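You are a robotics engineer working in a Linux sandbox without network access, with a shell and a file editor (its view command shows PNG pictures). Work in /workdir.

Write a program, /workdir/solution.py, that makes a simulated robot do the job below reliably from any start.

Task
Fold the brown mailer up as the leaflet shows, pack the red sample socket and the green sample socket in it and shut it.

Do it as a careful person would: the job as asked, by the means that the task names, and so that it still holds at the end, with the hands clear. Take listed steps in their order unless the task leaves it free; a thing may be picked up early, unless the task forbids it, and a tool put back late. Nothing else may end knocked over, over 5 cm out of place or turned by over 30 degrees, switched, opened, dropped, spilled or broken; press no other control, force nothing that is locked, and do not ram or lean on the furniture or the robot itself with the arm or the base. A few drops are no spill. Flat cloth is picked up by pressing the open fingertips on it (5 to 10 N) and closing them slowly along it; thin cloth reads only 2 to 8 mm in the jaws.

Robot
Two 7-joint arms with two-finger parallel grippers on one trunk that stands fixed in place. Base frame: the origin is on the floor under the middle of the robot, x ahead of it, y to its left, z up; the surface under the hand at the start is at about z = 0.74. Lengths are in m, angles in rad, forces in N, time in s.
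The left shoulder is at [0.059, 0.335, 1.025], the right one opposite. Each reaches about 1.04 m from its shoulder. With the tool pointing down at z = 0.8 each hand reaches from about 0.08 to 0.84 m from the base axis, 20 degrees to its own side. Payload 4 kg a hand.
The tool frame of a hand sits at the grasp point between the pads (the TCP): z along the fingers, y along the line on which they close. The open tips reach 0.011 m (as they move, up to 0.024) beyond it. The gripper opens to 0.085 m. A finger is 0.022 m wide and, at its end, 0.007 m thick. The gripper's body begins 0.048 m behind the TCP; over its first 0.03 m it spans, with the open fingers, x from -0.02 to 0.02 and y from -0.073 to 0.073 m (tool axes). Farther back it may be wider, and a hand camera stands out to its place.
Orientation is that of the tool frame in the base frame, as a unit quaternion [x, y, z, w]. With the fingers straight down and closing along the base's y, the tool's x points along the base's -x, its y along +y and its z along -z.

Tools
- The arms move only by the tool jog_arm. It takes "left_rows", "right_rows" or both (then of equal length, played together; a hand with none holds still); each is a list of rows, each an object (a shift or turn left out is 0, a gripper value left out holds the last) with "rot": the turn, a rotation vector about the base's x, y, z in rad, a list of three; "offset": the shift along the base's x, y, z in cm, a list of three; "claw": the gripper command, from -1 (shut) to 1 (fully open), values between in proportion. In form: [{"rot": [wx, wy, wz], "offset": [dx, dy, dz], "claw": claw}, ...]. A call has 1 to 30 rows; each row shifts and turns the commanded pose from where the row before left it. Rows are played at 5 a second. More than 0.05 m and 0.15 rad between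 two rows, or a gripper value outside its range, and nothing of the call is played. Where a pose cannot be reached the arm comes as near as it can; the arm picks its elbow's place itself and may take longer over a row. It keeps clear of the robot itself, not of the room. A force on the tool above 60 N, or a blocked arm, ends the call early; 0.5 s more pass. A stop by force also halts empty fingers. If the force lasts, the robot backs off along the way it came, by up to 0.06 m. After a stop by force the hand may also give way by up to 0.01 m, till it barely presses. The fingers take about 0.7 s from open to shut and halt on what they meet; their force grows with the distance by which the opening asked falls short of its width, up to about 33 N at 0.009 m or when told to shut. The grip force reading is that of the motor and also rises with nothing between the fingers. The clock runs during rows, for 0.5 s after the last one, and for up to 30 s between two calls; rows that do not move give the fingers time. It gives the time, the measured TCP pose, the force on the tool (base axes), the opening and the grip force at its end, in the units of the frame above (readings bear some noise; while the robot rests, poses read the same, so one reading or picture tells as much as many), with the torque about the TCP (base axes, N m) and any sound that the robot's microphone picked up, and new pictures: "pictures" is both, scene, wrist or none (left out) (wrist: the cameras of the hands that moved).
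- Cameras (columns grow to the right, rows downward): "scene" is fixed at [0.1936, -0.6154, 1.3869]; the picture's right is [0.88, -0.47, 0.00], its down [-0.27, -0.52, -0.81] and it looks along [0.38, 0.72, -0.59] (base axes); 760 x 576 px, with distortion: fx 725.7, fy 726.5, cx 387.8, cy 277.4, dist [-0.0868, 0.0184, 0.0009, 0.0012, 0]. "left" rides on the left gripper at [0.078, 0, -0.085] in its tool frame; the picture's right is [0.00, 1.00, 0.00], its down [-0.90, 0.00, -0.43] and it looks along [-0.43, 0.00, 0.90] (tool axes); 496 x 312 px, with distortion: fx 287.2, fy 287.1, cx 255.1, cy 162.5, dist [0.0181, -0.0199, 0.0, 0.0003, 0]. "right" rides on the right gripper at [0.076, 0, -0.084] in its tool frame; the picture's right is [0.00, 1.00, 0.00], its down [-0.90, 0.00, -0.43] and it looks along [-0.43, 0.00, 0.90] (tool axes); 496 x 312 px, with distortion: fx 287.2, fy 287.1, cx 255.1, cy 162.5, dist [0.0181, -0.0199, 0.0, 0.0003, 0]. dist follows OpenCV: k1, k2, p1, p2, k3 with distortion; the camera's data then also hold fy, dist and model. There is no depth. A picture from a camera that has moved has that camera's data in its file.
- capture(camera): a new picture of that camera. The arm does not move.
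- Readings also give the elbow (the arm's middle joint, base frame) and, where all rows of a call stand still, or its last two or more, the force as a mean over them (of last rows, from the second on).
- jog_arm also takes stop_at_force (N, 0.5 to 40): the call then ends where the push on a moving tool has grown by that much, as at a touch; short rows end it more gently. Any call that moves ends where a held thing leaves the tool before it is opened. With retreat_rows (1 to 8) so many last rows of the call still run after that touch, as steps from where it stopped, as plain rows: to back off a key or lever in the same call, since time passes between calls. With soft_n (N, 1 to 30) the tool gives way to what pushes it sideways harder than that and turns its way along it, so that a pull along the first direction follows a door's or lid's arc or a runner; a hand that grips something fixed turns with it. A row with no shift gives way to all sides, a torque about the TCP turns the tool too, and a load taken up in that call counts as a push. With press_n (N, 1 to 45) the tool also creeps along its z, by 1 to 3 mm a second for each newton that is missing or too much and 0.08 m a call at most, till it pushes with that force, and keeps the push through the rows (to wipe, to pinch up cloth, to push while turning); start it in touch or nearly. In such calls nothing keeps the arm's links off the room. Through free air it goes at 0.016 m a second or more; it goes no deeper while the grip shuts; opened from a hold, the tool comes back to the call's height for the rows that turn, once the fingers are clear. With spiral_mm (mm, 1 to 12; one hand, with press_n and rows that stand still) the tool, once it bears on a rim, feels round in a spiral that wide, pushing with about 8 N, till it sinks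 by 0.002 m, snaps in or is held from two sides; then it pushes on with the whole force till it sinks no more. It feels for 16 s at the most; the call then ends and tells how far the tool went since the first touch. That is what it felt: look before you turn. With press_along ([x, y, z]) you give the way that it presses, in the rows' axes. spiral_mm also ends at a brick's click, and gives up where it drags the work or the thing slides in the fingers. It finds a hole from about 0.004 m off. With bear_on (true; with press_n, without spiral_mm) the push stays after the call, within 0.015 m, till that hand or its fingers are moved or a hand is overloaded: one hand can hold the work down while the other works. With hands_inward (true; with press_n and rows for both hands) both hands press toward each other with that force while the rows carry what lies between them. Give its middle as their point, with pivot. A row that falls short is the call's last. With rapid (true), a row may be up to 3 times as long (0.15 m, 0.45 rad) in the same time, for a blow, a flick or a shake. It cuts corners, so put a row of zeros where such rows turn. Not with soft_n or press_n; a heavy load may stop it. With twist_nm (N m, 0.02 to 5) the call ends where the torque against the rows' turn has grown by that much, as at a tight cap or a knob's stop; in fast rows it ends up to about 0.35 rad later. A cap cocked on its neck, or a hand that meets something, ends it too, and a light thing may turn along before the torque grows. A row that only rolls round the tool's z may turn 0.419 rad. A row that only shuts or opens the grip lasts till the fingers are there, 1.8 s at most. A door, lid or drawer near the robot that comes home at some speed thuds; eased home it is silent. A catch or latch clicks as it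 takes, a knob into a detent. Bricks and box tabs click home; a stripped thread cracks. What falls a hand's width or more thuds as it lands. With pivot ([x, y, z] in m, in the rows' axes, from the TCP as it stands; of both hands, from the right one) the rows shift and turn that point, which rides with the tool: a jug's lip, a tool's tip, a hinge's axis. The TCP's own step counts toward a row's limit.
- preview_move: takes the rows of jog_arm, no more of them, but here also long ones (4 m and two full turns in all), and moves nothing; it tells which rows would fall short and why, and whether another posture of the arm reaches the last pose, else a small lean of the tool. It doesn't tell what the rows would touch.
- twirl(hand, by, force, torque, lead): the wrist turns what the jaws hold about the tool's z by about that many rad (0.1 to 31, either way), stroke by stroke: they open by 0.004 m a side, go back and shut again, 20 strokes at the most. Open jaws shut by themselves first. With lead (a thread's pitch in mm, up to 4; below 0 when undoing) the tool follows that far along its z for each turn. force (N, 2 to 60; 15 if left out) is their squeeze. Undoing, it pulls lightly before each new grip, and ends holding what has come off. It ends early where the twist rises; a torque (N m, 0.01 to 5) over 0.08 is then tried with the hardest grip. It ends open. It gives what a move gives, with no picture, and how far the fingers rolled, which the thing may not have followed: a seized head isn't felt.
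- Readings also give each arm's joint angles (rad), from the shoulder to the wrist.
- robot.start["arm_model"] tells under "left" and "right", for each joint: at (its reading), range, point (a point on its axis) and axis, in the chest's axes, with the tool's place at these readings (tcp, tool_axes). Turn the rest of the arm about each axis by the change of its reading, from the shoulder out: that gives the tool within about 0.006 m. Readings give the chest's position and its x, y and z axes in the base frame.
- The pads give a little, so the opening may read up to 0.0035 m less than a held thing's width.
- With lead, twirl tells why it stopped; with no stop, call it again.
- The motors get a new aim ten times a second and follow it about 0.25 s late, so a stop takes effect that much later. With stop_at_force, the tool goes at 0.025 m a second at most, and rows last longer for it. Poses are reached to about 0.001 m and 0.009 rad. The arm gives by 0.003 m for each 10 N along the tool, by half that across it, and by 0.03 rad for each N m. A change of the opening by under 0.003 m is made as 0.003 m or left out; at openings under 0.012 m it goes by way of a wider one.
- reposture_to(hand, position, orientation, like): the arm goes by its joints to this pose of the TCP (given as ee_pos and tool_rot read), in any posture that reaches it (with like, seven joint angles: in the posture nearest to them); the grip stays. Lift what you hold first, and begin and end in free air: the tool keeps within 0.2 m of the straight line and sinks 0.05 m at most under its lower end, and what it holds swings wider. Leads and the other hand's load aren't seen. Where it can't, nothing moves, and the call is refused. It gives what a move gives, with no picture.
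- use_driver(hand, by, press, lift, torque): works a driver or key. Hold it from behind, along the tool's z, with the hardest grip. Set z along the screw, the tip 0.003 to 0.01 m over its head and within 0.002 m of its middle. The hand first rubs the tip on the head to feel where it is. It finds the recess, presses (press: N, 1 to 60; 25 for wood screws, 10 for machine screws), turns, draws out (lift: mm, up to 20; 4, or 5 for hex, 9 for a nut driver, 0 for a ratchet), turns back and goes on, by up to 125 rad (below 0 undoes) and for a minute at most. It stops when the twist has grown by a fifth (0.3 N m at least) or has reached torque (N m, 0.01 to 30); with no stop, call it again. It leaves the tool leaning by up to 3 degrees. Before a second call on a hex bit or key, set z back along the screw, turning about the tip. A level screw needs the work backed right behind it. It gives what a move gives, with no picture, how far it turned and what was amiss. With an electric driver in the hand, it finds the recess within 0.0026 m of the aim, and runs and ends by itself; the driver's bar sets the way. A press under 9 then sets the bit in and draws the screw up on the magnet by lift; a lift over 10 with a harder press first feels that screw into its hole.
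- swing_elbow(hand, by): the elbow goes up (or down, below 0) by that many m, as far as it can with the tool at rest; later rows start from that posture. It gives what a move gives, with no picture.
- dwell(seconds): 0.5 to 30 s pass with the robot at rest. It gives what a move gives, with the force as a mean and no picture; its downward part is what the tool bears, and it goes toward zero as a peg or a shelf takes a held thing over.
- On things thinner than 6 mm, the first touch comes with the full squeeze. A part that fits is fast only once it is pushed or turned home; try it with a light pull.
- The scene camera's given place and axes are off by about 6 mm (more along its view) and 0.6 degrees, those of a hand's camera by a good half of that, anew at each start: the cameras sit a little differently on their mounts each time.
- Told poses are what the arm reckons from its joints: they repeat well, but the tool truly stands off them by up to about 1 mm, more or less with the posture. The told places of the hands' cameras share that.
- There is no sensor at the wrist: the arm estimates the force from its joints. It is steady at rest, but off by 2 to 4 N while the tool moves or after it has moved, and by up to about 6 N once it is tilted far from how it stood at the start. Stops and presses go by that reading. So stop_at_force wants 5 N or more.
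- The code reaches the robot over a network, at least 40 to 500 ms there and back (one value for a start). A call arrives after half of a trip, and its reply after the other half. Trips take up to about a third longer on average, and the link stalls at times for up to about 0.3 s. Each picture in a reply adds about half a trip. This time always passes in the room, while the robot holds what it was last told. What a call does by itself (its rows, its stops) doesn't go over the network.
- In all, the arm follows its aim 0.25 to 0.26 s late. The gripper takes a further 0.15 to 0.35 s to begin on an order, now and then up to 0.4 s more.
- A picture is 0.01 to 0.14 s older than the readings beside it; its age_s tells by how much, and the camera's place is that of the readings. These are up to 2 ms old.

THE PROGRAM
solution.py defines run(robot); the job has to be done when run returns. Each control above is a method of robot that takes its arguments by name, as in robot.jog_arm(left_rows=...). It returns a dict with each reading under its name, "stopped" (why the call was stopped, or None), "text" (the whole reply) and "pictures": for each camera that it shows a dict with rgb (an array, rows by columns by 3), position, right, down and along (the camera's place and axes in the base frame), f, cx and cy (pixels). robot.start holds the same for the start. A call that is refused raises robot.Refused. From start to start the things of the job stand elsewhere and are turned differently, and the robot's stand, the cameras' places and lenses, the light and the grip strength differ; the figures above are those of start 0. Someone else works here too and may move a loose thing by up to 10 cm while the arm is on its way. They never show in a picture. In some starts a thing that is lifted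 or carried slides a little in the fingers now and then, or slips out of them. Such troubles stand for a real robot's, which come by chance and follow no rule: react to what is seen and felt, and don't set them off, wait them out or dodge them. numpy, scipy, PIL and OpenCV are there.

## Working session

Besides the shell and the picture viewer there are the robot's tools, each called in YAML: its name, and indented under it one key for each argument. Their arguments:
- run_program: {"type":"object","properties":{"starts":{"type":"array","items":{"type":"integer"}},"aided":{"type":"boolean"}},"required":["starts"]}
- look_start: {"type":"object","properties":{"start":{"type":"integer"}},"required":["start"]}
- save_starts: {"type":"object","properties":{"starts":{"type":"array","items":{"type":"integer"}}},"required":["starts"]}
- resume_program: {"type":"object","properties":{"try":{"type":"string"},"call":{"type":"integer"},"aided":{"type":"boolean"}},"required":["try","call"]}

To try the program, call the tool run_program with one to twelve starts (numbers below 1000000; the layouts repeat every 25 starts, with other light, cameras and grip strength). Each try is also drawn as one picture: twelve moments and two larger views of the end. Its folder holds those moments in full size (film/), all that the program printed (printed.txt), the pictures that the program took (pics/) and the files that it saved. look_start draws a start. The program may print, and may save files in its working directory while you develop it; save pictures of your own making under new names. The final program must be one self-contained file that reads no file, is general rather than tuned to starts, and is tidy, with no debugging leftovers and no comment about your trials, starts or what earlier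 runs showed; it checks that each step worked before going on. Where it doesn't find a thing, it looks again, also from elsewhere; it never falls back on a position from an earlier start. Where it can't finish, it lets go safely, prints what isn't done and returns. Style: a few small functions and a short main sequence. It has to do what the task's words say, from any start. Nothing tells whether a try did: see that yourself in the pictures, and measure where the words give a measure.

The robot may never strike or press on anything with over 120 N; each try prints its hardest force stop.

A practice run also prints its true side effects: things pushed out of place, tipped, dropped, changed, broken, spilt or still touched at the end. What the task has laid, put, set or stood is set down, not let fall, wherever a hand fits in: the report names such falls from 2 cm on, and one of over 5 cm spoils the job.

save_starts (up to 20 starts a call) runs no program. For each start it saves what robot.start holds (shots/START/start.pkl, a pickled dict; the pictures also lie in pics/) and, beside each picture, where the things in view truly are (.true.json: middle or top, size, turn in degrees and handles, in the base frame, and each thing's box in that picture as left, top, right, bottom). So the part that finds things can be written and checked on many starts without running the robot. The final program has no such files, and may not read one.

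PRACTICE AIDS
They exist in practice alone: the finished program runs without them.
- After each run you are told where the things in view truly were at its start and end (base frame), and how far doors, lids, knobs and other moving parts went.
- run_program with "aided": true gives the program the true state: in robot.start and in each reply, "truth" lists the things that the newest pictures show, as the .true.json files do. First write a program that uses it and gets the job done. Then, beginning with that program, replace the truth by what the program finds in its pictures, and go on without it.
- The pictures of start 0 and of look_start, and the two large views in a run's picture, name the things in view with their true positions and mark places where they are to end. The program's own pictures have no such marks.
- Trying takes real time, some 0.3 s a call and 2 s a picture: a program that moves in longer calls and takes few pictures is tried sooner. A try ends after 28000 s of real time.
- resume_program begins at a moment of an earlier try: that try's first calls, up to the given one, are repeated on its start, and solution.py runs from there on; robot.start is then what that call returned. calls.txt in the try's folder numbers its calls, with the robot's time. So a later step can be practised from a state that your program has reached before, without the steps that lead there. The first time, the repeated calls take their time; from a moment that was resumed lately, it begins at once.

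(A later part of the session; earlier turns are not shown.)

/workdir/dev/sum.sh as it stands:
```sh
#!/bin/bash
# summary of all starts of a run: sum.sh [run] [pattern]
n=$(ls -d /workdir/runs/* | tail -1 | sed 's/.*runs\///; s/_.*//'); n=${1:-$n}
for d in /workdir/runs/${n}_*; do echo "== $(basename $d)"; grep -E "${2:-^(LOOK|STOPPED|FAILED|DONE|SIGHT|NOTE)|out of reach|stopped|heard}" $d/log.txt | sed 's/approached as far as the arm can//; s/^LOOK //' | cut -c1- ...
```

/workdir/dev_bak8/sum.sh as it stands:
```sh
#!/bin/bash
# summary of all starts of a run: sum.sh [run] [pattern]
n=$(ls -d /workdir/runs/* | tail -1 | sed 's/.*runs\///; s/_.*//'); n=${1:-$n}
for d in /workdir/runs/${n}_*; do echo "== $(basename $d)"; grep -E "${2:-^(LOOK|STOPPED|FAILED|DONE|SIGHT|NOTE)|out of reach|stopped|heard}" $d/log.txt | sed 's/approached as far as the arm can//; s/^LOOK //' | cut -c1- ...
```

run_program:
  starts: [153,154,163,168,169,172,173,157]
  aided: true

```text
start 153: the program ran to its end; ended at 890 s after 294 calls; force stops 6, the hardest at 74 N; side effects: none; picture: runs/046_start153/film.png
truly, at the start (base frame, m): brown mailer middle [0.367, 0.206, 0.741], turned -68.0 degrees; red sample socket middle [0.581, 0.404, 0.768], turned 105.0 degrees; brown mailer inside top [0.371, 0.207, 0.743], turned -68.0 degrees; green sample socket middle [0.469, -0.099, 0.768], turned -55.0 degrees; yellow plug middle [0.394, 0.492, 0.746], turned 90.0 degrees; socket lid middle [0.577, 0.403, 0.794], turned to -0.0 degrees (shut 0.0, open 115.0); socket lid middle [0.473, -0.097, 0.794], turned to -0.0 degrees (shut 0.0, open 115.0); green plug middle [0.342, 0.492, 0.746], turned 90.0 degrees; wiring chart middle [0.756, 0.685, 0.933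], turned -90.0 degrees; brown mailer right inner wall middle [0.444, 0.018, 0.741], turned to -0.0 degrees (shut 90.0, open 0.0); brown mailer right wall top middle [0.43, 0.052, 0.741], turned to -0.0 degrees (shut 90.0, open 0.0); brown mailer right front ear middle [0.33, 0.067, 0.741], turned to -0.0 degrees (shut 90.0, open 0.0); brown mailer right outer wall middle [0.416, 0.087, 0.741], turned to 0.0 degrees (shut 90.0, open 0.0); brown mailer left lid wing middle [0.488, 0.372, 0.741], turned to 0.0 degrees (shut 90.0, open 0.0); red plug middle [0.29, 0.492, 0.746], turned 90.0 degrees; brown mailer left back ear middle [0.404, 0.344, 0.741], turned to 0.0 degrees (shut 90.0, open 0.0)
truly, at the end (base frame, m): brown mailer middle [0.448, 0.202, 0.741], turned -82.0 degrees; red sample socket middle [0.66, 0.428, 0.768], turned 93.0 degrees; brown mailer inside top [0.452, 0.202, 0.743], turned -82.0 degrees; green sample socket middle [0.469, -0.099, 0.768], turned -55.0 degrees; brown mailer right lid wing middle [0.532, 0.105, 0.862], turned to -0.0 degrees (shut 90.0, open 0.0); brown mailer left lid wing middle [0.5, 0.318, 0.862], turned to 0.1 degrees (shut 90.0, open 0.0); brown mailer tuck flap middle [0.526, 0.213, 0.945], turned to 1.0 degrees (shut 90.0, open 0.0); brown mailer lid middle [0.516, 0.212, 0.862], turned to -1.0 degrees (shut 90.0, open 0.0); brown mailer right front ear middle [0.402, 0.08, 0.773], turned to -12.7 degrees (shut 90.0, open 0.0); brown mailer left back ear middle [0.48, 0.32, 0.775], turned to 22.7 degrees (shut 90.0, open 0.0); brown mailer left front ear middle [0.368, 0.305, 0.773], turned to -12.7 degrees (shut 90.0, open 0.0); brown mailer right back ear middle [0.527, 0.099, 0.774], turned to -13.0 degrees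 (shut 90.0, open 0.0); socket lid middle [0.473, -0.097, 0.794], turned to -0.0 degrees (shut 0.0, open 115.0); brown mailer right wall top middle [0.473, 0.038, 0.742], turned to -0.5 degrees (shut 90.0, open 0.0); brown mailer right outer wall middle [0.467, 0.075, 0.742], turned to 0.0 degrees (shut 90.0, open 0.0); brown mailer left wall top middle [0.424, 0.366, 0.742], turned to 0.6 degrees (shut 90.0, open 0.0)
truly, parts that move: socket lid turns from 0 (shut) to 115 (open) degrees: -0 at the start, -0 to -0 on the way, -0 at the end; socket lid turns from 0 (shut) to 115 (open) degrees: -0 at the start, -0 to -0 on the way, -0 at the end; brown mailer right inner wall turns from 90 (shut) to 0 (open) degrees: -0 at the start, -0.1 to 0.7 on the way, 0.5 at the end; brown mailer right wall top turns from 90 (shut) to 0 (open) degrees: -0 at the start, -0.6 to -0 on the way, -0.5 at the end; brown mailer right front ear turns from 90 (shut) to 0 (open) degrees: -0 at the start, -27.9 to -0 on the way, -12.7 at the end; brown mailer right outer wall turns from 90 (shut) to 0 (open) degrees: 0 at the start, 0 to 0.2 on the way, 0 at the end; brown mailer left lid wing turns from 90 (shut) to 0 (open) degrees: 0 at the start, -0.3 to 10 on the way, 0.1 at the end; brown mailer left back ear turns from 90 (shut) to 0 (open) degrees: 0 at the start, -29.1 to 53.5 on the way, 22.7 at the end
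A step broke off: a hand cannot reach its place
A step broke off: a hand cannot reach its place
A step broke off: a hand cannot reach its place
A step broke off: a hand cannot reach its place
A step broke off: stopped in row 12 (left hand): the force on the tool passed its limit at 60 N (the readings are from after the stop); the commanded pose is now the measured one
A step broke off: stopped in row 18 (left hand): the force on the tool passed its limit at 70 N (the readings are from after the stop); the commanded pose is now the measured one
A step broke off: a hand cannot reach its place
A step broke off: stopped in row 4 (left hand): the force on the tool passed its limit at 74 N (the readings are from after the stop); the commanded pose is now the measured one
A step broke off: stopped in row 5 (left hand): the force on the tool passed its limit at 60 N (the readings are from after the stop); the commanded pose is now the measured one
A step broke off: stopped in row 5 (left hand): the force on the tool passed its limit at 60 N (the readings are from after the stop); the commanded pose is now the measured one
A step broke off: stopped in row 5 (left hand): the force on the tool passed its limit at 60 N (the readings are from after the stop); the commanded pose is now the measured one

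start 154: the program ran to its end; ended at 917 s after 373 calls; force stops 0; side effects: none; picture: runs/046_start154/film.png
truly, at the start (base frame, m): brown mailer middle [0.327, 0.096, 0.741], turned -94.0 degrees; red sample socket middle [0.451, 0.312, 0.768], turned 171.0 degrees; brown mailer inside top [0.331, 0.096, 0.743], turned -94.0 degrees; green sample socket middle [0.465, -0.138, 0.768], turned 105.0 degrees; socket lid middle [0.461, -0.139, 0.794], turned to -0.0 degrees (shut 0.0, open 115.0); socket lid middle [0.45, 0.308, 0.794], turned to -0.0 degrees (shut 0.0, open 115.0); brown mailer right back ear middle [0.406, -0.023, 0.741], turned to 0.0 degrees (shut 90.0, open 0.0); brown mailer right outer wall middle [0.318, -0.032, 0.741], turned to -0.0 degrees (shut 90.0, open 0.0); brown mailer right wall top middle [0.316, -0.069, 0.741], turned to 0.0 degrees (shut 90.0, open 0.0); brown mailer right inner wall middle [0.313, -0.106, 0.741], turned to 0.0 degrees (shut 90.0, open 0.0); brown mailer right lid wing middle [0.494, -0.023, 0.741], turned to 0.0 degrees (shut 90.0, open 0.0); brown mailer back wall middle [0.415, 0.09, 0.741], turned to -0.0 degrees (shut 90.0, open 0.0); brown mailer right front ear middle [0.232, -0.012, 0.741], turned to -0.0 degrees (shut 90.0, open 0.0); brown mailer lid middle [0.502, 0.084, 0.741], turned to -0.0 degrees (shut 90.0, open 0.0); brown mailer front wall middle [0.239, 0.102, 0.741], turned to 0.0 degrees (shut 90.0, open 0.0); brown mailer left back ear middle [0.421, 0.204, 0.741], turned to 0.0 degrees (shut 90.0, open 0.0)
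truly, at the end (base frame, m): brown mailer left wall top middle [0.419, 0.187, 0.81], turned to 91.7 degrees (shut 90.0, open 0.0); brown mailer right wall top middle [0.42, 0.007, 0.811], turned to 87.6 degrees (shut 90.0, open 0.0); brown mailer left lid wing middle [0.421, 0.178, 0.783], turned to 93.4 degrees (shut 90.0, open 0.0); brown mailer right lid wing middle [0.422, 0.017, 0.783], turned to 94.0 degrees (shut 90.0, open 0.0); brown mailer left outer wall middle [0.419, 0.191, 0.776], turned to 89.6 degrees (shut 90.0, open 0.0); brown mailer right outer wall middle [0.42, 0.004, 0.776], turned to 89.6 degrees (shut 90.0, open 0.0); brown mailer right inner wall middle [0.42, 0.011, 0.777], turned to 91.8 degrees (shut 90.0, open 0.0); brown mailer left inner wall middle [0.419, 0.184, 0.776], turned to 87.7 degrees (shut 90.0, open 0.0); brown mailer lid middle [0.42, 0.097, 0.808], turned to 91.4 degrees (shut 90.0, open 0.0); brown mailer front wall middle [0.365, 0.097, 0.776], turned to 89.3 degrees (shut 90.0, open 0.0); brown mailer tuck flap middle [0.368, 0.097, 0.775], turned to 88.2 degrees (shut 90.0, open 0.0); brown mailer back wall middle [0.473, 0.097, 0.776], turned to 91.1 degrees (shut 90.0, open 0.0); yellow plug middle [0.394, 0.442, 0.746], turned 90.0 degrees; caged glass middle [0.413, -0.295, 0.794], turned 0.0 degrees; green plug middle [0.342, 0.442, 0.746], turned 90.0 degrees; red plug middle [0.29, 0.442, 0.746], turned 90.0 degrees
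truly, parts that move: socket lid turns from 0 (shut) to 115 (open) degrees: -0 at the start, -0 to -0 on the way, -0 at the end; socket lid turns from 0 (shut) to 115 (open) degrees: -0 at the start, -0 to -0 on the way, -0 at the end; brown mailer right back ear turns from 90 (shut) to 0 (open) degrees: 0 at the start, -28.6 to 145.6 on the way, 89.5 at the end; brown mailer right outer wall turns from 90 (shut) to 0 (open) degrees: -0 at the start, -0 to 90.4 on the way, 89.6 at the end; brown mailer right wall top turns from 90 (shut) to 0 (open) degrees: 0 at the start, -0.8 to 98.1 on the way, 87.6 at the end; brown mailer right inner wall turns from 90 (shut) to 0 (open) degrees: 0 at the start, 0 to 109.3 on the way, 91.8 at the end; brown mailer right lid wing turns from 90 (shut) to 0 (open) degrees: 0 at the start, 0 to 172 on the way, 94 at the end; brown mailer back wall turns from 90 (shut) to 0 (open) degrees: -0 at the start, -0 to 148.6 on the way, 91.1 at the end

start 163: the program ran to its end; ended at 768 s after 295 calls; force stops 0; side effects: none; picture: runs/046_start163/film.png
truly, at the start (base frame, m): brown mailer middle [0.484, -0.017, 0.741], turned -120.0 degrees; red sample socket middle [0.67, 0.194, 0.768], turned -81.0 degrees; brown mailer inside top [0.488, -0.019, 0.743], turned -120.0 degrees; green sample socket middle [0.592, -0.279, 0.768], turned 131.0 degrees; socket lid middle [0.589, -0.282, 0.794], turned to -0.0 degrees (shut 0.0, open 115.0); brown mailer right back ear middle [0.503, -0.159, 0.741], turned to 0.0 degrees (shut 90.0, open 0.0); brown mailer right lid wing middle [0.582, -0.198, 0.741], turned to 0.0 degrees (shut 90.0, open 0.0); brown mailer right outer wall middle [0.42, -0.128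, 0.741], turned to -0.0 degrees (shut 90.0, open 0.0); brown mailer right wall top middle [0.401, -0.16, 0.741], turned to 0.0 degrees (shut 90.0, open 0.0); brown mailer right inner wall middle [0.383, -0.193, 0.741], turned to 0.0 degrees (shut 90.0, open 0.0); caged glass middle [0.513, -0.395, 0.794], turned 0.0 degrees; brown mailer back wall middle [0.561, -0.061, 0.741], turned to -0.0 degrees (shut 90.0, open 0.0); brown mailer lid middle [0.636, -0.105, 0.741], turned to -0.0 degrees (shut 90.0, open 0.0); brown mailer left front ear middle [0.466, 0.125, 0.741], turned to -0.0 degrees (shut 90.0, open 0.0); brown mailer right front ear middle [0.352, -0.072, 0.741], turned to -0.0 degrees (shut 90.0, open 0.0); brown mailer tuck flap middle [0.708, -0.146, 0.741], turned to -0.0 degrees (shut 90.0, open 0.0)
truly, at the end (base frame, m): brown mailer middle [0.491, -0.021, 0.741], turned -100.0 degrees; red sample socket middle [0.67, 0.194, 0.768], turned -81.0 degrees; brown mailer inside top [0.495, -0.022, 0.743], turned -100.0 degrees; green sample socket middle [0.592, -0.279, 0.768], turned 131.0 degrees; brown mailer left lid wing middle [0.564, 0.075, 0.862], turned to 2.4 degrees (shut 90.0, open 0.0); brown mailer right lid wing middle [0.528, -0.137, 0.862], turned to 0.3 degrees (shut 90.0, open 0.0); brown mailer tuck flap middle [0.542, -0.03, 0.946], turned to 0.9 degrees (shut 90.0, open 0.0); brown mailer left inner wall middle [0.513, 0.103, 0.817], turned to 68.9 degrees (shut 90.0, open 0.0); brown mailer right inner wall middle [0.461, -0.196, 0.811], turned to 8.4 degrees (shut 90.0, open 0.0); brown mailer left wall top middle [0.516, 0.124, 0.789], turned to 24.3 degrees (shut 90.0, open 0.0); brown mailer right wall top middle [0.465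, -0.171, 0.785], turned to 0.9 degrees (shut 90.0, open 0.0); brown mailer lid middle [0.547, -0.031, 0.863], turned to 7.3 degrees (shut 90.0, open 0.0); brown mailer left front ear middle [0.474, 0.076, 0.777], turned to 84.1 degrees (shut 90.0, open 0.0); brown mailer right front ear middle [0.443, -0.106, 0.777], turned to 84.2 degrees (shut 90.0, open 0.0); brown mailer right back ear middle [0.508, -0.117, 0.776], turned to 85.7 degrees (shut 90.0, open 0.0); brown mailer left back ear middle [0.539, 0.064, 0.776], turned to 86.3 degrees (shut 90.0, open 0.0)
truly, parts that move: socket lid turns from 0 (shut) to 115 (open) degrees: -0 at the start, -0 to -0 on the way, -0 at the end; brown mailer right back ear turns from 90 (shut) to 0 (open) degrees: 0 at the start, -28 to 146.9 on the way, 85.7 at the end; brown mailer right lid wing turns from 90 (shut) to 0 (open) degrees: 0 at the start, -0.1 to 6.5 on the way, 0.3 at the end; brown mailer right outer wall turns from 90 (shut) to 0 (open) degrees: -0 at the start, -0 to 39.2 on the way, 36.4 at the end; brown mailer right wall top turns from 90 (shut) to 0 (open) degrees: 0 at the start, 0 to 13.9 on the way, 0.9 at the end; brown mailer right inner wall turns from 90 (shut) to 0 (open) degrees: 0 at the start, 0 to 24.5 on the way, 8.4 at the end; brown mailer back wall turns from 90 (shut) to 0 (open) degrees: -0 at the start, -0 to 148.4 on the way, 87 at the end; brown mailer lid turns from 90 (shut) to 0 (open) degrees: -0 at the start, -0.1 to 16.9 on the way, 7.3 at the end

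start 168: the program ran to its end; ended at 933 s after 375 calls; force stops 1, the hardest at 69 N; side effects: none; picture: runs/046_start168/film.png
truly, at the start (base frame, m): brown mailer middle [0.303, 0.088, 0.741], turned -101.0 degrees; red sample socket middle [0.468, 0.349, 0.768], turned 77.0 degrees; brown mailer inside top [0.307, 0.087, 0.743], turned -101.0 degrees; green sample socket middle [0.575, -0.112, 0.768], turned -12.0 degrees; caged glass middle [0.413, -0.245, 0.794], turned 0.0 degrees; socket lid middle [0.464, 0.35, 0.794], turned to -0.0 degrees (shut 0.0, open 115.0); lantern leaflet middle [0.677, -0.41, 0.873], turned -90.0 degrees; yellow plug middle [0.394, 0.492, 0.746], turned 90.0 degrees; socket lid middle [0.576, -0.108, 0.794], turned to -0.0 degrees (shut 0.0, open 115.0); green plug middle [0.342, 0.492, 0.746], turned 90.0 degrees; brown mailer left inner wall middle [0.343, 0.287, 0.741], turned to 0.0 degrees (shut 90.0, open 0.0); red plug middle [0.29, 0.492, 0.746], turned 90.0 degrees; brown mailer left wall top middle [0.336, 0.251, 0.741], turned to 0.0 degrees (shut 90.0, open 0.0); scrap tray middle [0.378, -0.58, 0.757], turned -90.0 degrees; brown mailer left back ear middle [0.411, 0.182, 0.741], turned to 0.0 degrees (shut 90.0, open 0.0); brown mailer right lid wing middle [0.453, -0.052, 0.741], turned to 0.0 degrees (shut 90.0, open 0.0)
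truly, at the end (base frame, m): brown mailer middle [0.369, 0.125, 0.741], turned -66.0 degrees; red sample socket middle [0.468, 0.349, 0.768], turned 77.0 degrees; brown mailer inside top [0.372, 0.127, 0.743], turned -66.0 degrees; green sample socket middle [0.575, -0.112, 0.768], turned -12.0 degrees; brown mailer left lid wing middle [0.381, 0.248, 0.862], turned to 0.3 degrees (shut 90.0, open 0.0); brown mailer right lid wing middle [0.439, 0.058, 0.864], turned to 73.2 degrees (shut 90.0, open 0.0); brown mailer tuck flap middle [0.431, 0.152, 0.946], turned to 0.8 degrees (shut 90.0, open 0.0); brown mailer right inner wall middle [0.411, 0.028, 0.809], turned to 85.3 degrees (shut 90.0, open 0.0); brown mailer left wall top middle [0.332, 0.208, 0.81], turned to 91.8 degrees (shut 90.0, open 0.0); brown mailer right wall top middle [0.424, -0.001, 0.798], turned to 30.6 degrees (shut 90.0, open 0.0); brown mailer lid middle [0.425, 0.15, 0.863], turned to -1.8 degrees (shut 90.0, open 0.0); brown mailer left outer wall middle [0.331, 0.211, 0.776], turned to 89.6 degrees (shut 90.0, open 0.0); brown mailer right front ear middle [0.378, 0.03, 0.774], turned to 87.2 degrees (shut 90.0, open 0.0); brown mailer left inner wall middle [0.334, 0.204, 0.776], turned to 87.6 degrees (shut 90.0, open 0.0); brown mailer left back ear middle [0.361, 0.22, 0.776], turned to 89.5 degrees (shut 90.0, open 0.0); brown mailer right outer wall middle [0.415, 0.019, 0.768], turned to 50.1 degrees (shut 90.0, open 0.0)
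truly, parts that move: socket lid turns from 0 (shut) to 115 (open) degrees: -0 at the start, -0 to -0 on the way, -0 at the end; socket lid turns from 0 (shut) to 115 (open) degrees: -0 at the start, -0 to -0 on the way, -0 at the end; brown mailer left inner wall turns from 90 (shut) to 0 (open) degrees: 0 at the start, 0 to 109.6 on the way, 87.6 at the end; brown mailer left wall top turns from 90 (shut) to 0 (open) degrees: 0 at the start, -0.1 to 94.1 on the way, 91.8 at the end; brown mailer left back ear turns from 90 (shut) to 0 (open) degrees: 0 at the start, -29 to 146.6 on the way, 89.5 at the end; brown mailer right lid wing turns from 90 (shut) to 0 (open) degrees: 0 at the start, 0 to 143.5 on the way, 73.2 at the end; brown mailer right back ear turns from 90 (shut) to 0 (open) degrees: 0 at the start, -29 to 145.9 on the way, 84.1 at the end; brown mailer right inner wall turns from 90 (shut) to 0 (open) degrees: 0 at the start, 0 to 138.3 on the way, 85.3 at the end
A step broke off: stopped in row 8 (right hand): the force on the tool passed its limit at 69 N (the readings are from after the stop); the commanded pose is now the measured one

start 169: the program ran to its end; ended at 909 s after 325 calls; force stops 0; side effects: none; picture: runs/046_start169/film.png
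truly, at the start (base frame, m): brown mailer middle [0.415, 0.022, 0.741], turned -86.0 degrees; red sample socket middle [0.652, 0.168, 0.768], turned 165.0 degrees; brown mailer inside top [0.419, 0.022, 0.743], turned -86.0 degrees; green sample socket middle [0.539, -0.296, 0.768], turned 4.0 degrees; socket lid middle [0.539, -0.292, 0.794], turned to -0.0 degrees (shut 0.0, open 115.0); brown mailer right inner wall middle [0.428, -0.181, 0.741], turned to 0.0 degrees (shut 90.0, open 0.0); brown mailer right wall top middle [0.426, -0.144, 0.741], turned to 0.0 degrees (shut 90.0, open 0.0); caged glass middle [0.513, -0.395, 0.794], turned 0.0 degrees; brown mailer right back ear middle [0.509, -0.086, 0.741], turned to 0.0 degrees (shut 90.0, open 0.0); brown mailer right outer wall middle [0.423, -0.106, 0.741], turned to -0.0 degrees (shut 90.0, open 0.0); brown mailer left wall top middle [0.404, 0.187, 0.741], turned to 0.0 degrees (shut 90.0, open 0.0); brown mailer left outer wall middle [0.407, 0.15, 0.741], turned to -0.0 degrees (shut 90.0, open 0.0); brown mailer right lid wing middle [0.597, -0.074, 0.741], turned to 0.0 degrees (shut 90.0, open 0.0); brown mailer left inner wall middle [0.402, 0.224, 0.741], turned to 0.0 degrees (shut 90.0, open 0.0); brown mailer left back ear middle [0.494, 0.141, 0.741], turned to 0.0 degrees (shut 90.0, open 0.0); brown mailer left front ear middle [0.321, 0.13, 0.741], turned to -0.0 degrees (shut 90.0, open 0.0)
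truly, at the end (base frame, m): brown mailer middle [0.446, 0.021, 0.741], turned -78.0 degrees; red sample socket middle [0.656, 0.17, 0.768], turned 165.0 degrees; brown mailer inside top [0.45, 0.022, 0.743], turned -78.0 degrees; green sample socket middle [0.539, -0.296, 0.768], turned 4.0 degrees; brown mailer left lid wing middle [0.483, 0.14, 0.862], turned to 0.0 degrees (shut 90.0, open 0.0); brown mailer right lid wing middle [0.498, -0.05, 0.864], turned to 91.4 degrees (shut 90.0, open 0.0); brown mailer tuck flap middle [0.512, 0.036, 0.946], turned to 0.7 degrees (shut 90.0, open 0.0); brown mailer right inner wall middle [0.468, -0.081, 0.809], turned to 84.6 degrees (shut 90.0, open 0.0); brown mailer left wall top middle [0.426, 0.109, 0.811], turned to 88.3 degrees (shut 90.0, open 0.0); brown mailer right wall top middle [0.476, -0.113, 0.799], turned to 31.6 degrees (shut 90.0, open 0.0); brown mailer lid middle [0.506, 0.035, 0.863], turned to -1.7 degrees (shut 90.0, open 0.0); brown mailer left outer wall middle [0.426, 0.113, 0.776], turned to 89.6 degrees (shut 90.0, open 0.0); brown mailer right front ear middle [0.436, -0.075, 0.775], turned to 85.6 degrees (shut 90.0, open 0.0); brown mailer left inner wall middle [0.427, 0.106, 0.777], turned to 91.1 degrees (shut 90.0, open 0.0); brown mailer left back ear middle [0.457, 0.116, 0.776], turned to 89.5 degrees (shut 90.0, open 0.0); brown mailer left front ear middle [0.397, 0.103, 0.775], turned to 89.5 degrees (shut 90.0, open 0.0)
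truly, parts that move: socket lid turns from 0 (shut) to 115 (open) degrees: -0 at the start, -0 to -0 on the way, -0 at the end; brown mailer right inner wall turns from 90 (shut) to 0 (open) degrees: 0 at the start, 0 to 138.9 on the way, 84.6 at the end; brown mailer right wall top turns from 90 (shut) to 0 (open) degrees: 0 at the start, 0 to 58.1 on the way, 31.6 at the end; brown mailer right back ear turns from 90 (shut) to 0 (open) degrees: 0 at the start, -28.6 to 146.7 on the way, 85.9 at the end; brown mailer right outer wall turns from 90 (shut) to 0 (open) degrees: -0 at the start, -0.1 to 90.4 on the way, 50.8 at the end; brown mailer left wall top turns from 90 (shut) to 0 (open) degrees: 0 at the start, -0.8 to 97.8 on the way, 88.3 at the end; brown mailer left outer wall turns from 90 (shut) to 0 (open) degrees: -0 at the start, -0 to 90.4 on the way, 89.6 at the end; brown mailer right lid wing turns from 90 (shut) to 0 (open) degrees: 0 at the start, 0 to 166.1 on the way, 91.4 at the end

start 172: the program ran to its end; ended at 813 s after 336 calls; force stops 0; side effects: none; picture: runs/046_start172/film.png
truly, at the start (base frame, m): brown mailer middle [0.336, 0.031, 0.741], turned -106.0 degrees; red sample socket middle [0.576, 0.287, 0.768], turned 107.0 degrees; brown mailer inside top [0.34, 0.029, 0.743], turned -106.0 degrees; green sample socket middle [0.57, -0.228, 0.768], turned 159.0 degrees; socket lid middle [0.568, -0.231, 0.794], turned to -0.0 degrees (shut 0.0, open 115.0); brown mailer right lid wing middle [0.474, -0.122, 0.741], turned to 0.0 degrees (shut 90.0, open 0.0); brown mailer right back ear middle [0.388, -0.103, 0.741], turned to 0.0 degrees (shut 90.0, open 0.0); socket lid middle [0.572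, 0.286, 0.794], turned to -0.0 degrees (shut 0.0, open 115.0); brown mailer left wall top middle [0.383, 0.19, 0.741], turned to 0.0 degrees (shut 90.0, open 0.0); brown mailer left inner wall middle [0.394, 0.225, 0.741], turned to 0.0 degrees (shut 90.0, open 0.0); brown mailer left outer wall middle [0.373, 0.153, 0.741], turned to -0.0 degrees (shut 90.0, open 0.0); brown mailer left back ear middle [0.452, 0.115, 0.741], turned to 0.0 degrees (shut 90.0, open 0.0); brown mailer lid middle [0.505, -0.019, 0.741], turned to -0.0 degrees (shut 90.0, open 0.0); brown mailer back wall middle [0.421, 0.005, 0.741], turned to -0.0 degrees (shut 90.0, open 0.0); brown mailer right outer wall middle [0.3, -0.092, 0.741], turned to -0.0 degrees (shut 90.0, open 0.0); brown mailer left front ear middle [0.285, 0.164, 0.741], turned to -0.0 degrees (shut 90.0, open 0.0)
truly, at the end (base frame, m): brown mailer middle [0.46, 0.027, 0.741], turned -68.0 degrees; red sample socket middle [0.576, 0.287, 0.768], turned 107.0 degrees; brown mailer inside top [0.464, 0.028, 0.743], turned -68.0 degrees; green sample socket middle [0.57, -0.228, 0.768], turned 159.0 degrees; brown mailer left lid wing middle [0.476, 0.15, 0.862], turned to -0.0 degrees (shut 90.0, open 0.0); brown mailer right lid wing middle [0.531, -0.043, 0.864], turned to 67.6 degrees (shut 90.0, open 0.0); brown mailer tuck flap middle [0.523, 0.053, 0.946], turned to 0.9 degrees (shut 90.0, open 0.0); brown mailer right inner wall middle [0.501, -0.07, 0.81], turned to 84.4 degrees (shut 90.0, open 0.0); brown mailer left wall top middle [0.426, 0.11, 0.811], turned to 87.9 degrees (shut 90.0, open 0.0); brown mailer right wall top middle [0.513, -0.1, 0.798], turned to 30.8 degrees (shut 90.0, open 0.0);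 brown mailer lid middle [0.518, 0.051, 0.863], turned to -1.7 degrees (shut 90.0, open 0.0); brown mailer left outer wall middle [0.425, 0.113, 0.776], turned to 89.6 degrees (shut 90.0, open 0.0); brown mailer right front ear middle [0.468, -0.069, 0.775], turned to 86.5 degrees (shut 90.0, open 0.0); brown mailer left inner wall middle [0.427, 0.107, 0.777], turned to 91.5 degrees (shut 90.0, open 0.0); brown mailer left back ear middle [0.455, 0.122, 0.776], turned to 89.5 degrees (shut 90.0, open 0.0); brown mailer right outer wall middle [0.504, -0.08, 0.768], turned to 50.6 degrees (shut 90.0, open 0.0)
truly, parts that move: socket lid turns from 0 (shut) to 115 (open) degrees: -0 at the start, -0 to -0 on the way, -0 at the end; brown mailer right lid wing turns from 90 (shut) to 0 (open) degrees: 0 at the start, 0 to 159.8 on the way, 67.6 at the end; brown mailer right back ear turns from 90 (shut) to 0 (open) degrees: 0 at the start, -29.8 to 145.1 on the way, 84.5 at the end; socket lid turns from 0 (shut) to 115 (open) degrees: -0 at the start, -0 to -0 on the way, -0 at the end; brown mailer left wall top turns from 90 (shut) to 0 (open) degrees: 0 at the start, -0.7 to 97.9 on the way, 87.9 at the end; brown mailer left inner wall turns from 90 (shut) to 0 (open) degrees: 0 at the start, 0 to 109.1 on the way, 91.5 at the end; brown mailer left outer wall turns from 90 (shut) to 0 (open) degrees: -0 at the start, -0.1 to 90.4 on the way, 89.6 at the end; brown mailer left back ear turns from 90 (shut) to 0 (open) degrees: 0 at the start, -29.8 to 144.3 on the way, 89.5 at the end

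start 173: the program ran to its end; ended at 717 s after 271 calls; force stops 4, the hardest at 63 N; side effects: none; picture: runs/046_start173/film.png
truly, at the start (base frame, m): brown mailer middle [0.493, -0.079, 0.741], turned -75.0 degrees; red sample socket middle [0.642, 0.229, 0.768], turned 16.0 degrees; brown mailer inside top [0.497, -0.078, 0.743], turned -75.0 degrees; green sample socket middle [0.714, -0.227, 0.768], turned -117.0 degrees; caged glass middle [0.563, -0.395, 0.794], turned 0.0 degrees; socket lid middle [0.641, 0.233, 0.794], turned to -0.0 degrees (shut 0.0, open 115.0); brown mailer left back ear middle [0.547, 0.054, 0.741], turned to 0.0 degrees (shut 90.0, open 0.0); brown mailer right inner wall middle [0.548, -0.275, 0.741], turned to 0.0 degrees (shut 90.0, open 0.0); brown mailer left inner wall middle [0.439, 0.117, 0.741], turned to 0.0 degrees (shut 90.0, open 0.0); brown mailer left wall top middle [0.449, 0.081, 0.741], turned to 0.0 degrees (shut 90.0, open 0.0); brown mailer left outer wall middle [0.459, 0.044, 0.741], turned to -0.0 degrees (shut 90.0, open 0.0); brown mailer right wall top middle [0.538, -0.239, 0.741], turned to 0.0 degrees (shut 90.0, open 0.0); brown mailer left lid wing middle [0.633, 0.071, 0.741], turned to 0.0 degrees (shut 90.0, open 0.0); brown mailer right outer wall middle [0.528, -0.202, 0.741], turned to -0.0 degrees (shut 90.0, open 0.0); socket lid middle [0.717, -0.229, 0.794], turned to -0.0 degrees (shut 0.0, open 115.0); brown mailer right front ear middle [0.44, -0.212, 0.741], turned to -0.0 degrees (shut 90.0, open 0.0)
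truly, at the end (base frame, m): brown mailer middle [0.494, 0.041, 0.741], turned -87.0 degrees; red sample socket middle [0.642, 0.229, 0.768], turned 16.0 degrees; brown mailer inside top [0.498, 0.041, 0.743], turned -87.0 degrees; green sample socket middle [0.714, -0.227, 0.768], turned -117.0 degrees; brown mailer tuck flap middle [0.535, 0.043, 0.945], turned to 1.0 degrees (shut 90.0, open 0.0); brown mailer left lid wing middle [0.539, 0.151, 0.862], turned to 0.4 degrees (shut 90.0, open 0.0); brown mailer right lid wing middle [0.549, -0.064, 0.862], turned to 1.5 degrees (shut 90.0, open 0.0); brown mailer right inner wall middle [0.502, -0.126, 0.82], turned to 8.6 degrees (shut 90.0, open 0.0); brown mailer left wall top middle [0.49, 0.131, 0.811], turned to 87.1 degrees (shut 90.0, open 0.0); brown mailer lid middle [0.544, 0.044, 0.863], turned to 7.3 degrees (shut 90.0, open 0.0); brown mailer right wall top middle [0.501, -0.108, 0.788], turned to 14.9 degrees (shut 90.0, open 0.0); brown mailer left outer wall middle [0.49, 0.135, 0.776], turned to 89.6 degrees (shut 90.0, open 0.0); brown mailer left inner wall middle [0.49, 0.127, 0.777], turned to 92.3 degrees (shut 90.0, open 0.0); brown mailer left front ear middle [0.46, 0.13, 0.774], turned to 89.5 degrees (shut 90.0, open 0.0); brown mailer right front ear middle [0.469, -0.052, 0.774], turned to 85.6 degrees (shut 90.0, open 0.0); brown mailer right outer wall middle [0.5, -0.079, 0.763], turned to 38.7 degrees (shut 90.0, open 0.0)
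truly, parts that move: socket lid turns from 0 (shut) to 115 (open) degrees: -0 at the start, -0 to -0 on the way, -0 at the end; brown mailer left back ear turns from 90 (shut) to 0 (open) degrees: 0 at the start, -27.7 to 145.4 on the way, 89.5 at the end; brown mailer right inner wall turns from 90 (shut) to 0 (open) degrees: 0 at the start, 0 to 24.3 on the way, 8.6 at the end; brown mailer left inner wall turns from 90 (shut) to 0 (open) degrees: 0 at the start, 0 to 109.1 on the way, 92.3 at the end; brown mailer left wall top turns from 90 (shut) to 0 (open) degrees: 0 at the start, -0.1 to 97.7 on the way, 87.1 at the end; brown mailer left outer wall turns from 90 (shut) to 0 (open) degrees: -0 at the start, -0 to 90.4 on the way, 89.6 at the end; brown mailer right wall top turns from 90 (shut) to 0 (open) degrees: 0 at the start, -0.7 to 22.6 on the way, 14.9 at the end; brown mailer left lid wing turns from 90 (shut) to 0 (open) degrees: 0 at the start, -0.1 to 6.7 on the way, 0.4 at the end
A step broke off: stopped in row 4 (right hand): the force on the tool passed its limit at 63 N (the readings are from after the stop); the commanded pose is now the measured one
A step broke off: stopped in row 6 (right hand): the force on the tool passed its limit at 60 N (the readings are from after the stop); the commanded pose is now the measured one
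A step broke off: stopped in row 5 (right hand): the force on the tool passed its limit at 61 N (the readings are from after the stop); the commanded pose is now the measured one
A step broke off: stopped in row 6 (right hand): the force on the tool passed its limit at 60 N (the readings are from after the stop); the commanded pose is now the measured one

start 157: the program ran to its end; ended at 881 s after 364 calls; force stops 0; side effects: none; picture: runs/046_start157/film.png
truly, at the start (base frame, m): brown mailer middle [0.419, -0.062, 0.741], turned -102.0 degrees; red sample socket middle [0.588, 0.143, 0.768], turned -72.0 degrees; brown mailer inside top [0.423, -0.063, 0.743], turned -102.0 degrees; green sample socket middle [0.649, -0.28, 0.768], turned -94.0 degrees; socket lid middle [0.591, 0.144, 0.794], turned to -0.0 degrees (shut 0.0, open 115.0); brown mailer left inner wall middle [0.463, 0.136, 0.741], turned to 0.0 degrees (shut 90.0, open 0.0); brown mailer left wall top middle [0.455, 0.1, 0.741], turned to 0.0 degrees (shut 90.0, open 0.0); brown mailer left back ear middle [0.529, 0.03, 0.741], turned to 0.0 degrees (shut 90.0, open 0.0); socket lid middle [0.653, -0.281, 0.794], turned to -0.0 degrees (shut 0.0, open 115.0); brown mailer left outer wall middle [0.447, 0.063, 0.741], turned to -0.0 degrees (shut 90.0, open 0.0); brown mailer right back ear middle [0.48, -0.192, 0.741], turned to 0.0 degrees (shut 90.0, open 0.0); brown mailer right lid wing middle [0.567, -0.205, 0.741], turned to 0.0 degrees (shut 90.0, open 0.0); brown mailer right wall top middle [0.383, -0.224, 0.741], turned to 0.0 degrees (shut 90.0, open 0.0); brown mailer right inner wall middle [0.375, -0.261, 0.741], turned to 0.0 degrees (shut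 90.0, open 0.0); brown mailer right outer wall middle [0.391, -0.187, 0.741], turned to -0.0 degrees (shut 90.0, open 0.0); brown mailer left lid wing middle [0.613, 0.005, 0.741], turned to 0.0 degrees (shut 90.0, open 0.0)
truly, at the end (base frame, m): brown mailer right wall top middle [0.429, -0.151, 0.811], turned to 89.0 degrees (shut 90.0, open 0.0); brown mailer left wall top middle [0.448, 0.028, 0.811], turned to 89.0 degrees (shut 90.0, open 0.0); brown mailer right lid wing middle [0.432, -0.141, 0.783], turned to 93.9 degrees (shut 90.0, open 0.0); brown mailer left lid wing middle [0.448, 0.019, 0.783], turned to 93.5 degrees (shut 90.0, open 0.0); brown mailer right outer wall middle [0.429, -0.154, 0.776], turned to 89.6 degrees (shut 90.0, open 0.0); brown mailer left outer wall middle [0.448, 0.032, 0.776], turned to 89.6 degrees (shut 90.0, open 0.0); brown mailer right inner wall middle [0.43, -0.147, 0.777], turned to 90.4 degrees (shut 90.0, open 0.0); brown mailer left inner wall middle [0.447, 0.025, 0.777], turned to 90.4 degrees (shut 90.0, open 0.0); brown mailer lid middle [0.439, -0.061, 0.808], turned to 91.4 degrees (shut 90.0, open 0.0); brown mailer front wall middle [0.384, -0.056, 0.776], turned to 89.3 degrees (shut 90.0, open 0.0); brown mailer tuck flap middle [0.387, -0.056, 0.775], turned to 88.2 degrees (shut 90.0, open 0.0); brown mailer back wall middle [0.491, -0.067, 0.776], turned to 91.1 degrees (shut 90.0, open 0.0); caged glass middle [0.463, -0.445, 0.794], turned 0.0 degrees; yellow plug middle [0.444, 0.292, 0.746], turned 90.0 degrees; green plug middle [0.392, 0.292, 0.746], turned 90.0 degrees; red plug middle [0.34, 0.292, 0.746], turned 90.0 degrees
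truly, parts that move: socket lid turns from 0 (shut) to 115 (open) degrees: -0 at the start, -0 to -0 on the way, -0 at the end; brown mailer left inner wall turns from 90 (shut) to 0 (open) degrees: 0 at the start, 0 to 109.2 on the way, 90.4 at the end; brown mailer left wall top turns from 90 (shut) to 0 (open) degrees: 0 at the start, 0 to 98 on the way, 89 at the end; brown mailer left back ear turns from 90 (shut) to 0 (open) degrees: 0 at the start, -28.2 to 147 on the way, 89.7 at the end; socket lid turns from 0 (shut) to 115 (open) degrees: -0 at the start, -0 to -0 on the way, -0 at the end; brown mailer left outer wall turns from 90 (shut) to 0 (open) degrees: -0 at the start, -0 to 90.4 on the way, 89.6 at the end; brown mailer right back ear turns from 90 (shut) to 0 (open) degrees: 0 at the start, -28.2 to 145.4 on the way, 89.5 at the end; brown mailer right lid wing turns from 90 (shut) to 0 (open) degrees: 0 at the start, 0 to 169.3 on the way, 93.9 at the end
```

```bash
cd /workdir; cp -r dev dev_bak9; dev/sum.sh 046 '^(LOOK.*(NOT|lock|slide|drag)|STOPPED|FAILED|DONE)' 140 | sed 's/the force on the tool passed its limit at//; s/(the readings.*//'
```

```text
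== 046_start153
STOPPED drag_flat R a hand cannot reach its place
#29 drag_flat R (367,206,23) e(0,0,0.6) [-1,0,0]
STOPPED drag_flat R a hand cannot reach its place
#44 drag_flat R (367,206,23) e(0,0,0.6) [-1,-0,0]
STOPPED drag_flat R a hand cannot reach its place
#59 drag_flat R (367,206,23) e(0,0,0.6) [-1,-0,0]
STOPPED drag_flat R a hand cannot reach its place
#74 drag_flat R (367,206,23) e(0,0,0.6) [-1,0,-0]
STOPPED front R stopped in row 12 (left hand):  60 N 
#98 front R NOT (375,210,24) e(1,-0,0.4) front=5/? [5,0,0]
STOPPED raise_back L stopped in row 18 (left hand):  70 N 
#131 raise_back L NOT (377,209,23) e(0,0,0.1) back=1/? [86,1,-0]
STOPPED slide_box R a hand cannot reach its place
#205 slide_box R (441,208,10) e(1,1,0.4) mis0.006 [86,72,13]
STOPPED ears L stopped in row 4 (left hand):  74 N 
#228 ears L NOT (450,201,9) e(0,0,0.1) Lfe=-13/-13 Lbe=24/23 [82,86,-0]
STOPPED ears L stopped in row 5 (left hand):  60 N 
#250 ears L NOT (449,201,9) e(0,-0,-0.0) Lfe=-13/-13 Lbe=24/23 [82,84,-0]
STOPPED ears L stopped in row 5 (left hand):  60 N 
#272 ears L NOT (449,202,9) e(0,1,-0.2) mis0.004 Lfe=-13/-13 Lbe=23/23 [82,83,-0]
STOPPED ears L stopped in row 5 (left hand):  60 N 
#294 ears L NOT (449,202,9) e(1,0,0.6) mis0.004 Lfe=-13/-13 Lbe=23/23 [82,83,-0]
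FAILED four tries did not do it
== 046_start154
#91 slide_box R (340,94,1) e(0,-1,0.4) [85,83,6]
#208 lock L (342,93,2) e(0,-1,-0.1) mis0.004 [90,88,5]
#237 lock R (340,95,2) e(1,-0,0.2) mis0.004 [90,90,2]
#304 slide_box R (420,95,0) e(1,-1,0.0) mis0.011 [91,90,3]
DONE t=917
== 046_start157
#117 slide_box L (442,-61,-4) e(0,-0,-0.4) lid=15/6 [85,78,15]
#223 lock L (443,-62,-4) e(-0,-1,-0.4) Rwalltop=9/1 Rinner=1/8 [90,87,6]
#249 lock R (443,-61,-5) e(-0,-1,-0.6) [90,89,6]
DONE t=880
== 046_start163
#82 slide_box R (488,-21,-8) e(0,0,-0.4) [85,83,10]
#194 lock L NOT (491,-22,-9) e(1,0,0.1) back=77/? Lfe=93/84 Louter=50/? Lwalltop=53/38 Linner=50/66 [85,77,14]
#227 lock L NOT (491,-22,-9) e(1,-0,-0.2) Louter=52/50 Lwalltop=46/38 Linner=69/68 [85,84,9]
#260 lock L NOT (491,-23,-10) e(1,-0,-0.5) Louter=50/50 Lwalltop=47/38 Linner=63/69 [85,85,8]
#295 lock L NOT (492,-22,-10) e(1,-1,-0.2) Louter=41/? Lwalltop=6/24 Linner=87/69 [85,86,8]
FAILED four tries did not do it
== 046_start168
#44 drag_flat R (321,88,-11) e(1,-1,0.6) [-0,0,-0]
#135 slide_box R (344,88,3) e(-0,-0,-0.2) [85,82,10]
#252 lock L (345,88,3) e(0,-0,0.3) [90,88,7]
STOPPED lock R stopped in row 8 (right hand):  69 N 
#271 lock R NOT (344,121,3) e(0,-0,-0.1) Rfe=93/85 Router=38/? Rwalltop=-18/1 Rinner=30/8 [91,90,7]
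#305 lock R NOT (351,121,9) e(0,-0,0.7) Rfe=76/87 Rbe=83/? Router=51/53 Rwalltop=22/7 Rinner=90/107 [91,86,-1]
#340 lock R NOT (359,123,17) e(0,-0,0.3) Router=49/50 Rwalltop=36/29 Rinner=78/86 [91,87,-2]
#375 lock R NOT (369,125,24) e(-0,-0,0.0) Router=49/50 Rwalltop=37/31 Rinner=78/85 [91,87,-1]
FAILED four tries did not do it
== 046_start169
#84 slide_box R (438,19,5) e(0,0,-0.3) mis0.007 [85,82,9]
#193 lock L (439,19,5) e(0,1,0.1) [91,88,8]
#226 lock R NOT (439,19,5) e(1,-0,-0.0) mis0.008 Rfe=93/87 Router=60/59 Rwalltop=-5/4 Rinner=110/108 [90,86,-1]
#259 lock R NOT (439,20,5) e(1,-0,0.2) mis0.009 Router=54/51 Rwalltop=45/28 Rinner=72/88 [91,87,-0]
#292 lock R NOT (438,21,5) e(-0,-0,0.3) mis0.011 Router=54/51 Rwalltop=48/30 Rinner=72/86 [90,87,0]
#325 lock R NOT (446,21,12) e(0,0,0.4) mis0.004 Router=51/? Rwalltop=33/32 Rinner=79/85 [89,87,-2]
FAILED four tries did not do it
== 046_start172
#96 slide_box R (425,28,-7) e(-0,-0,0.4) [85,83,10]
#205 lock L (426,27,-6) e(0,0,-0.4) mis0.006 [91,88,8]
#237 lock R NOT (434,26,-0) e(0,-0,-0.2) mis0.004 Rfe=77/86 Router=56/58 Rwalltop=26/8 Rinner=82/103 [89,85,-2]
#270 lock R NOT (444,24,7) e(0,0,0.3) mis0.004 Router=51/? Rwalltop=44/30 Rinner=70/86 [89,86,-1]
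#303 lock R NOT (453,26,16) e(0,-0,-0.1) Router=51/? Rwalltop=45/30 Rinner=68/85 [89,87,-2]
#336 lock R NOT (460,27,22) e(0,0,0.4) Router=49/51 Rwalltop=41/31 Rinner=74/84 [91,87,-1]
FAILED four tries did not do it
== 046_start173
#85 slide_box L (496,-76,2) e(-0,1,0.0) [85,81,10]
#190 lock L (496,-77,2) e(-1,0,0.0) [90,87,8]
STOPPED lock R stopped in row 4 (right hand):  63 N 
#208 lock R NOT (497,-46,1) e(-0,1,0.3) Rfe=81/86 Router=40/? Rwalltop=-14/2 Rinner=24/8 [91,88,9]
STOPPED lock R stopped in row 6 (right hand):  60 N 
#228 lock R NOT (495,-14,1) e(-1,1,-0.6) Router=40/? Rwalltop=-16/6 Rinner=32/8 [91,90,6]
STOPPED lock R stopped in row 5 (right hand):  61 N 
#250 lock R NOT (494,14,2) e(-0,1,0.1) Router=41/? Rwalltop=-11/10 Rinner=27/9 [90,90,6]
STOPPED lock R stopped in row 6 (right hand):  60 N 
#271 lock R NOT (494,41,3) e(-0,0,-0.4) Router=41/? Rwalltop=-16/15 Rinner=39/9 [91,90,6]
FAILED four tries did not do it
```

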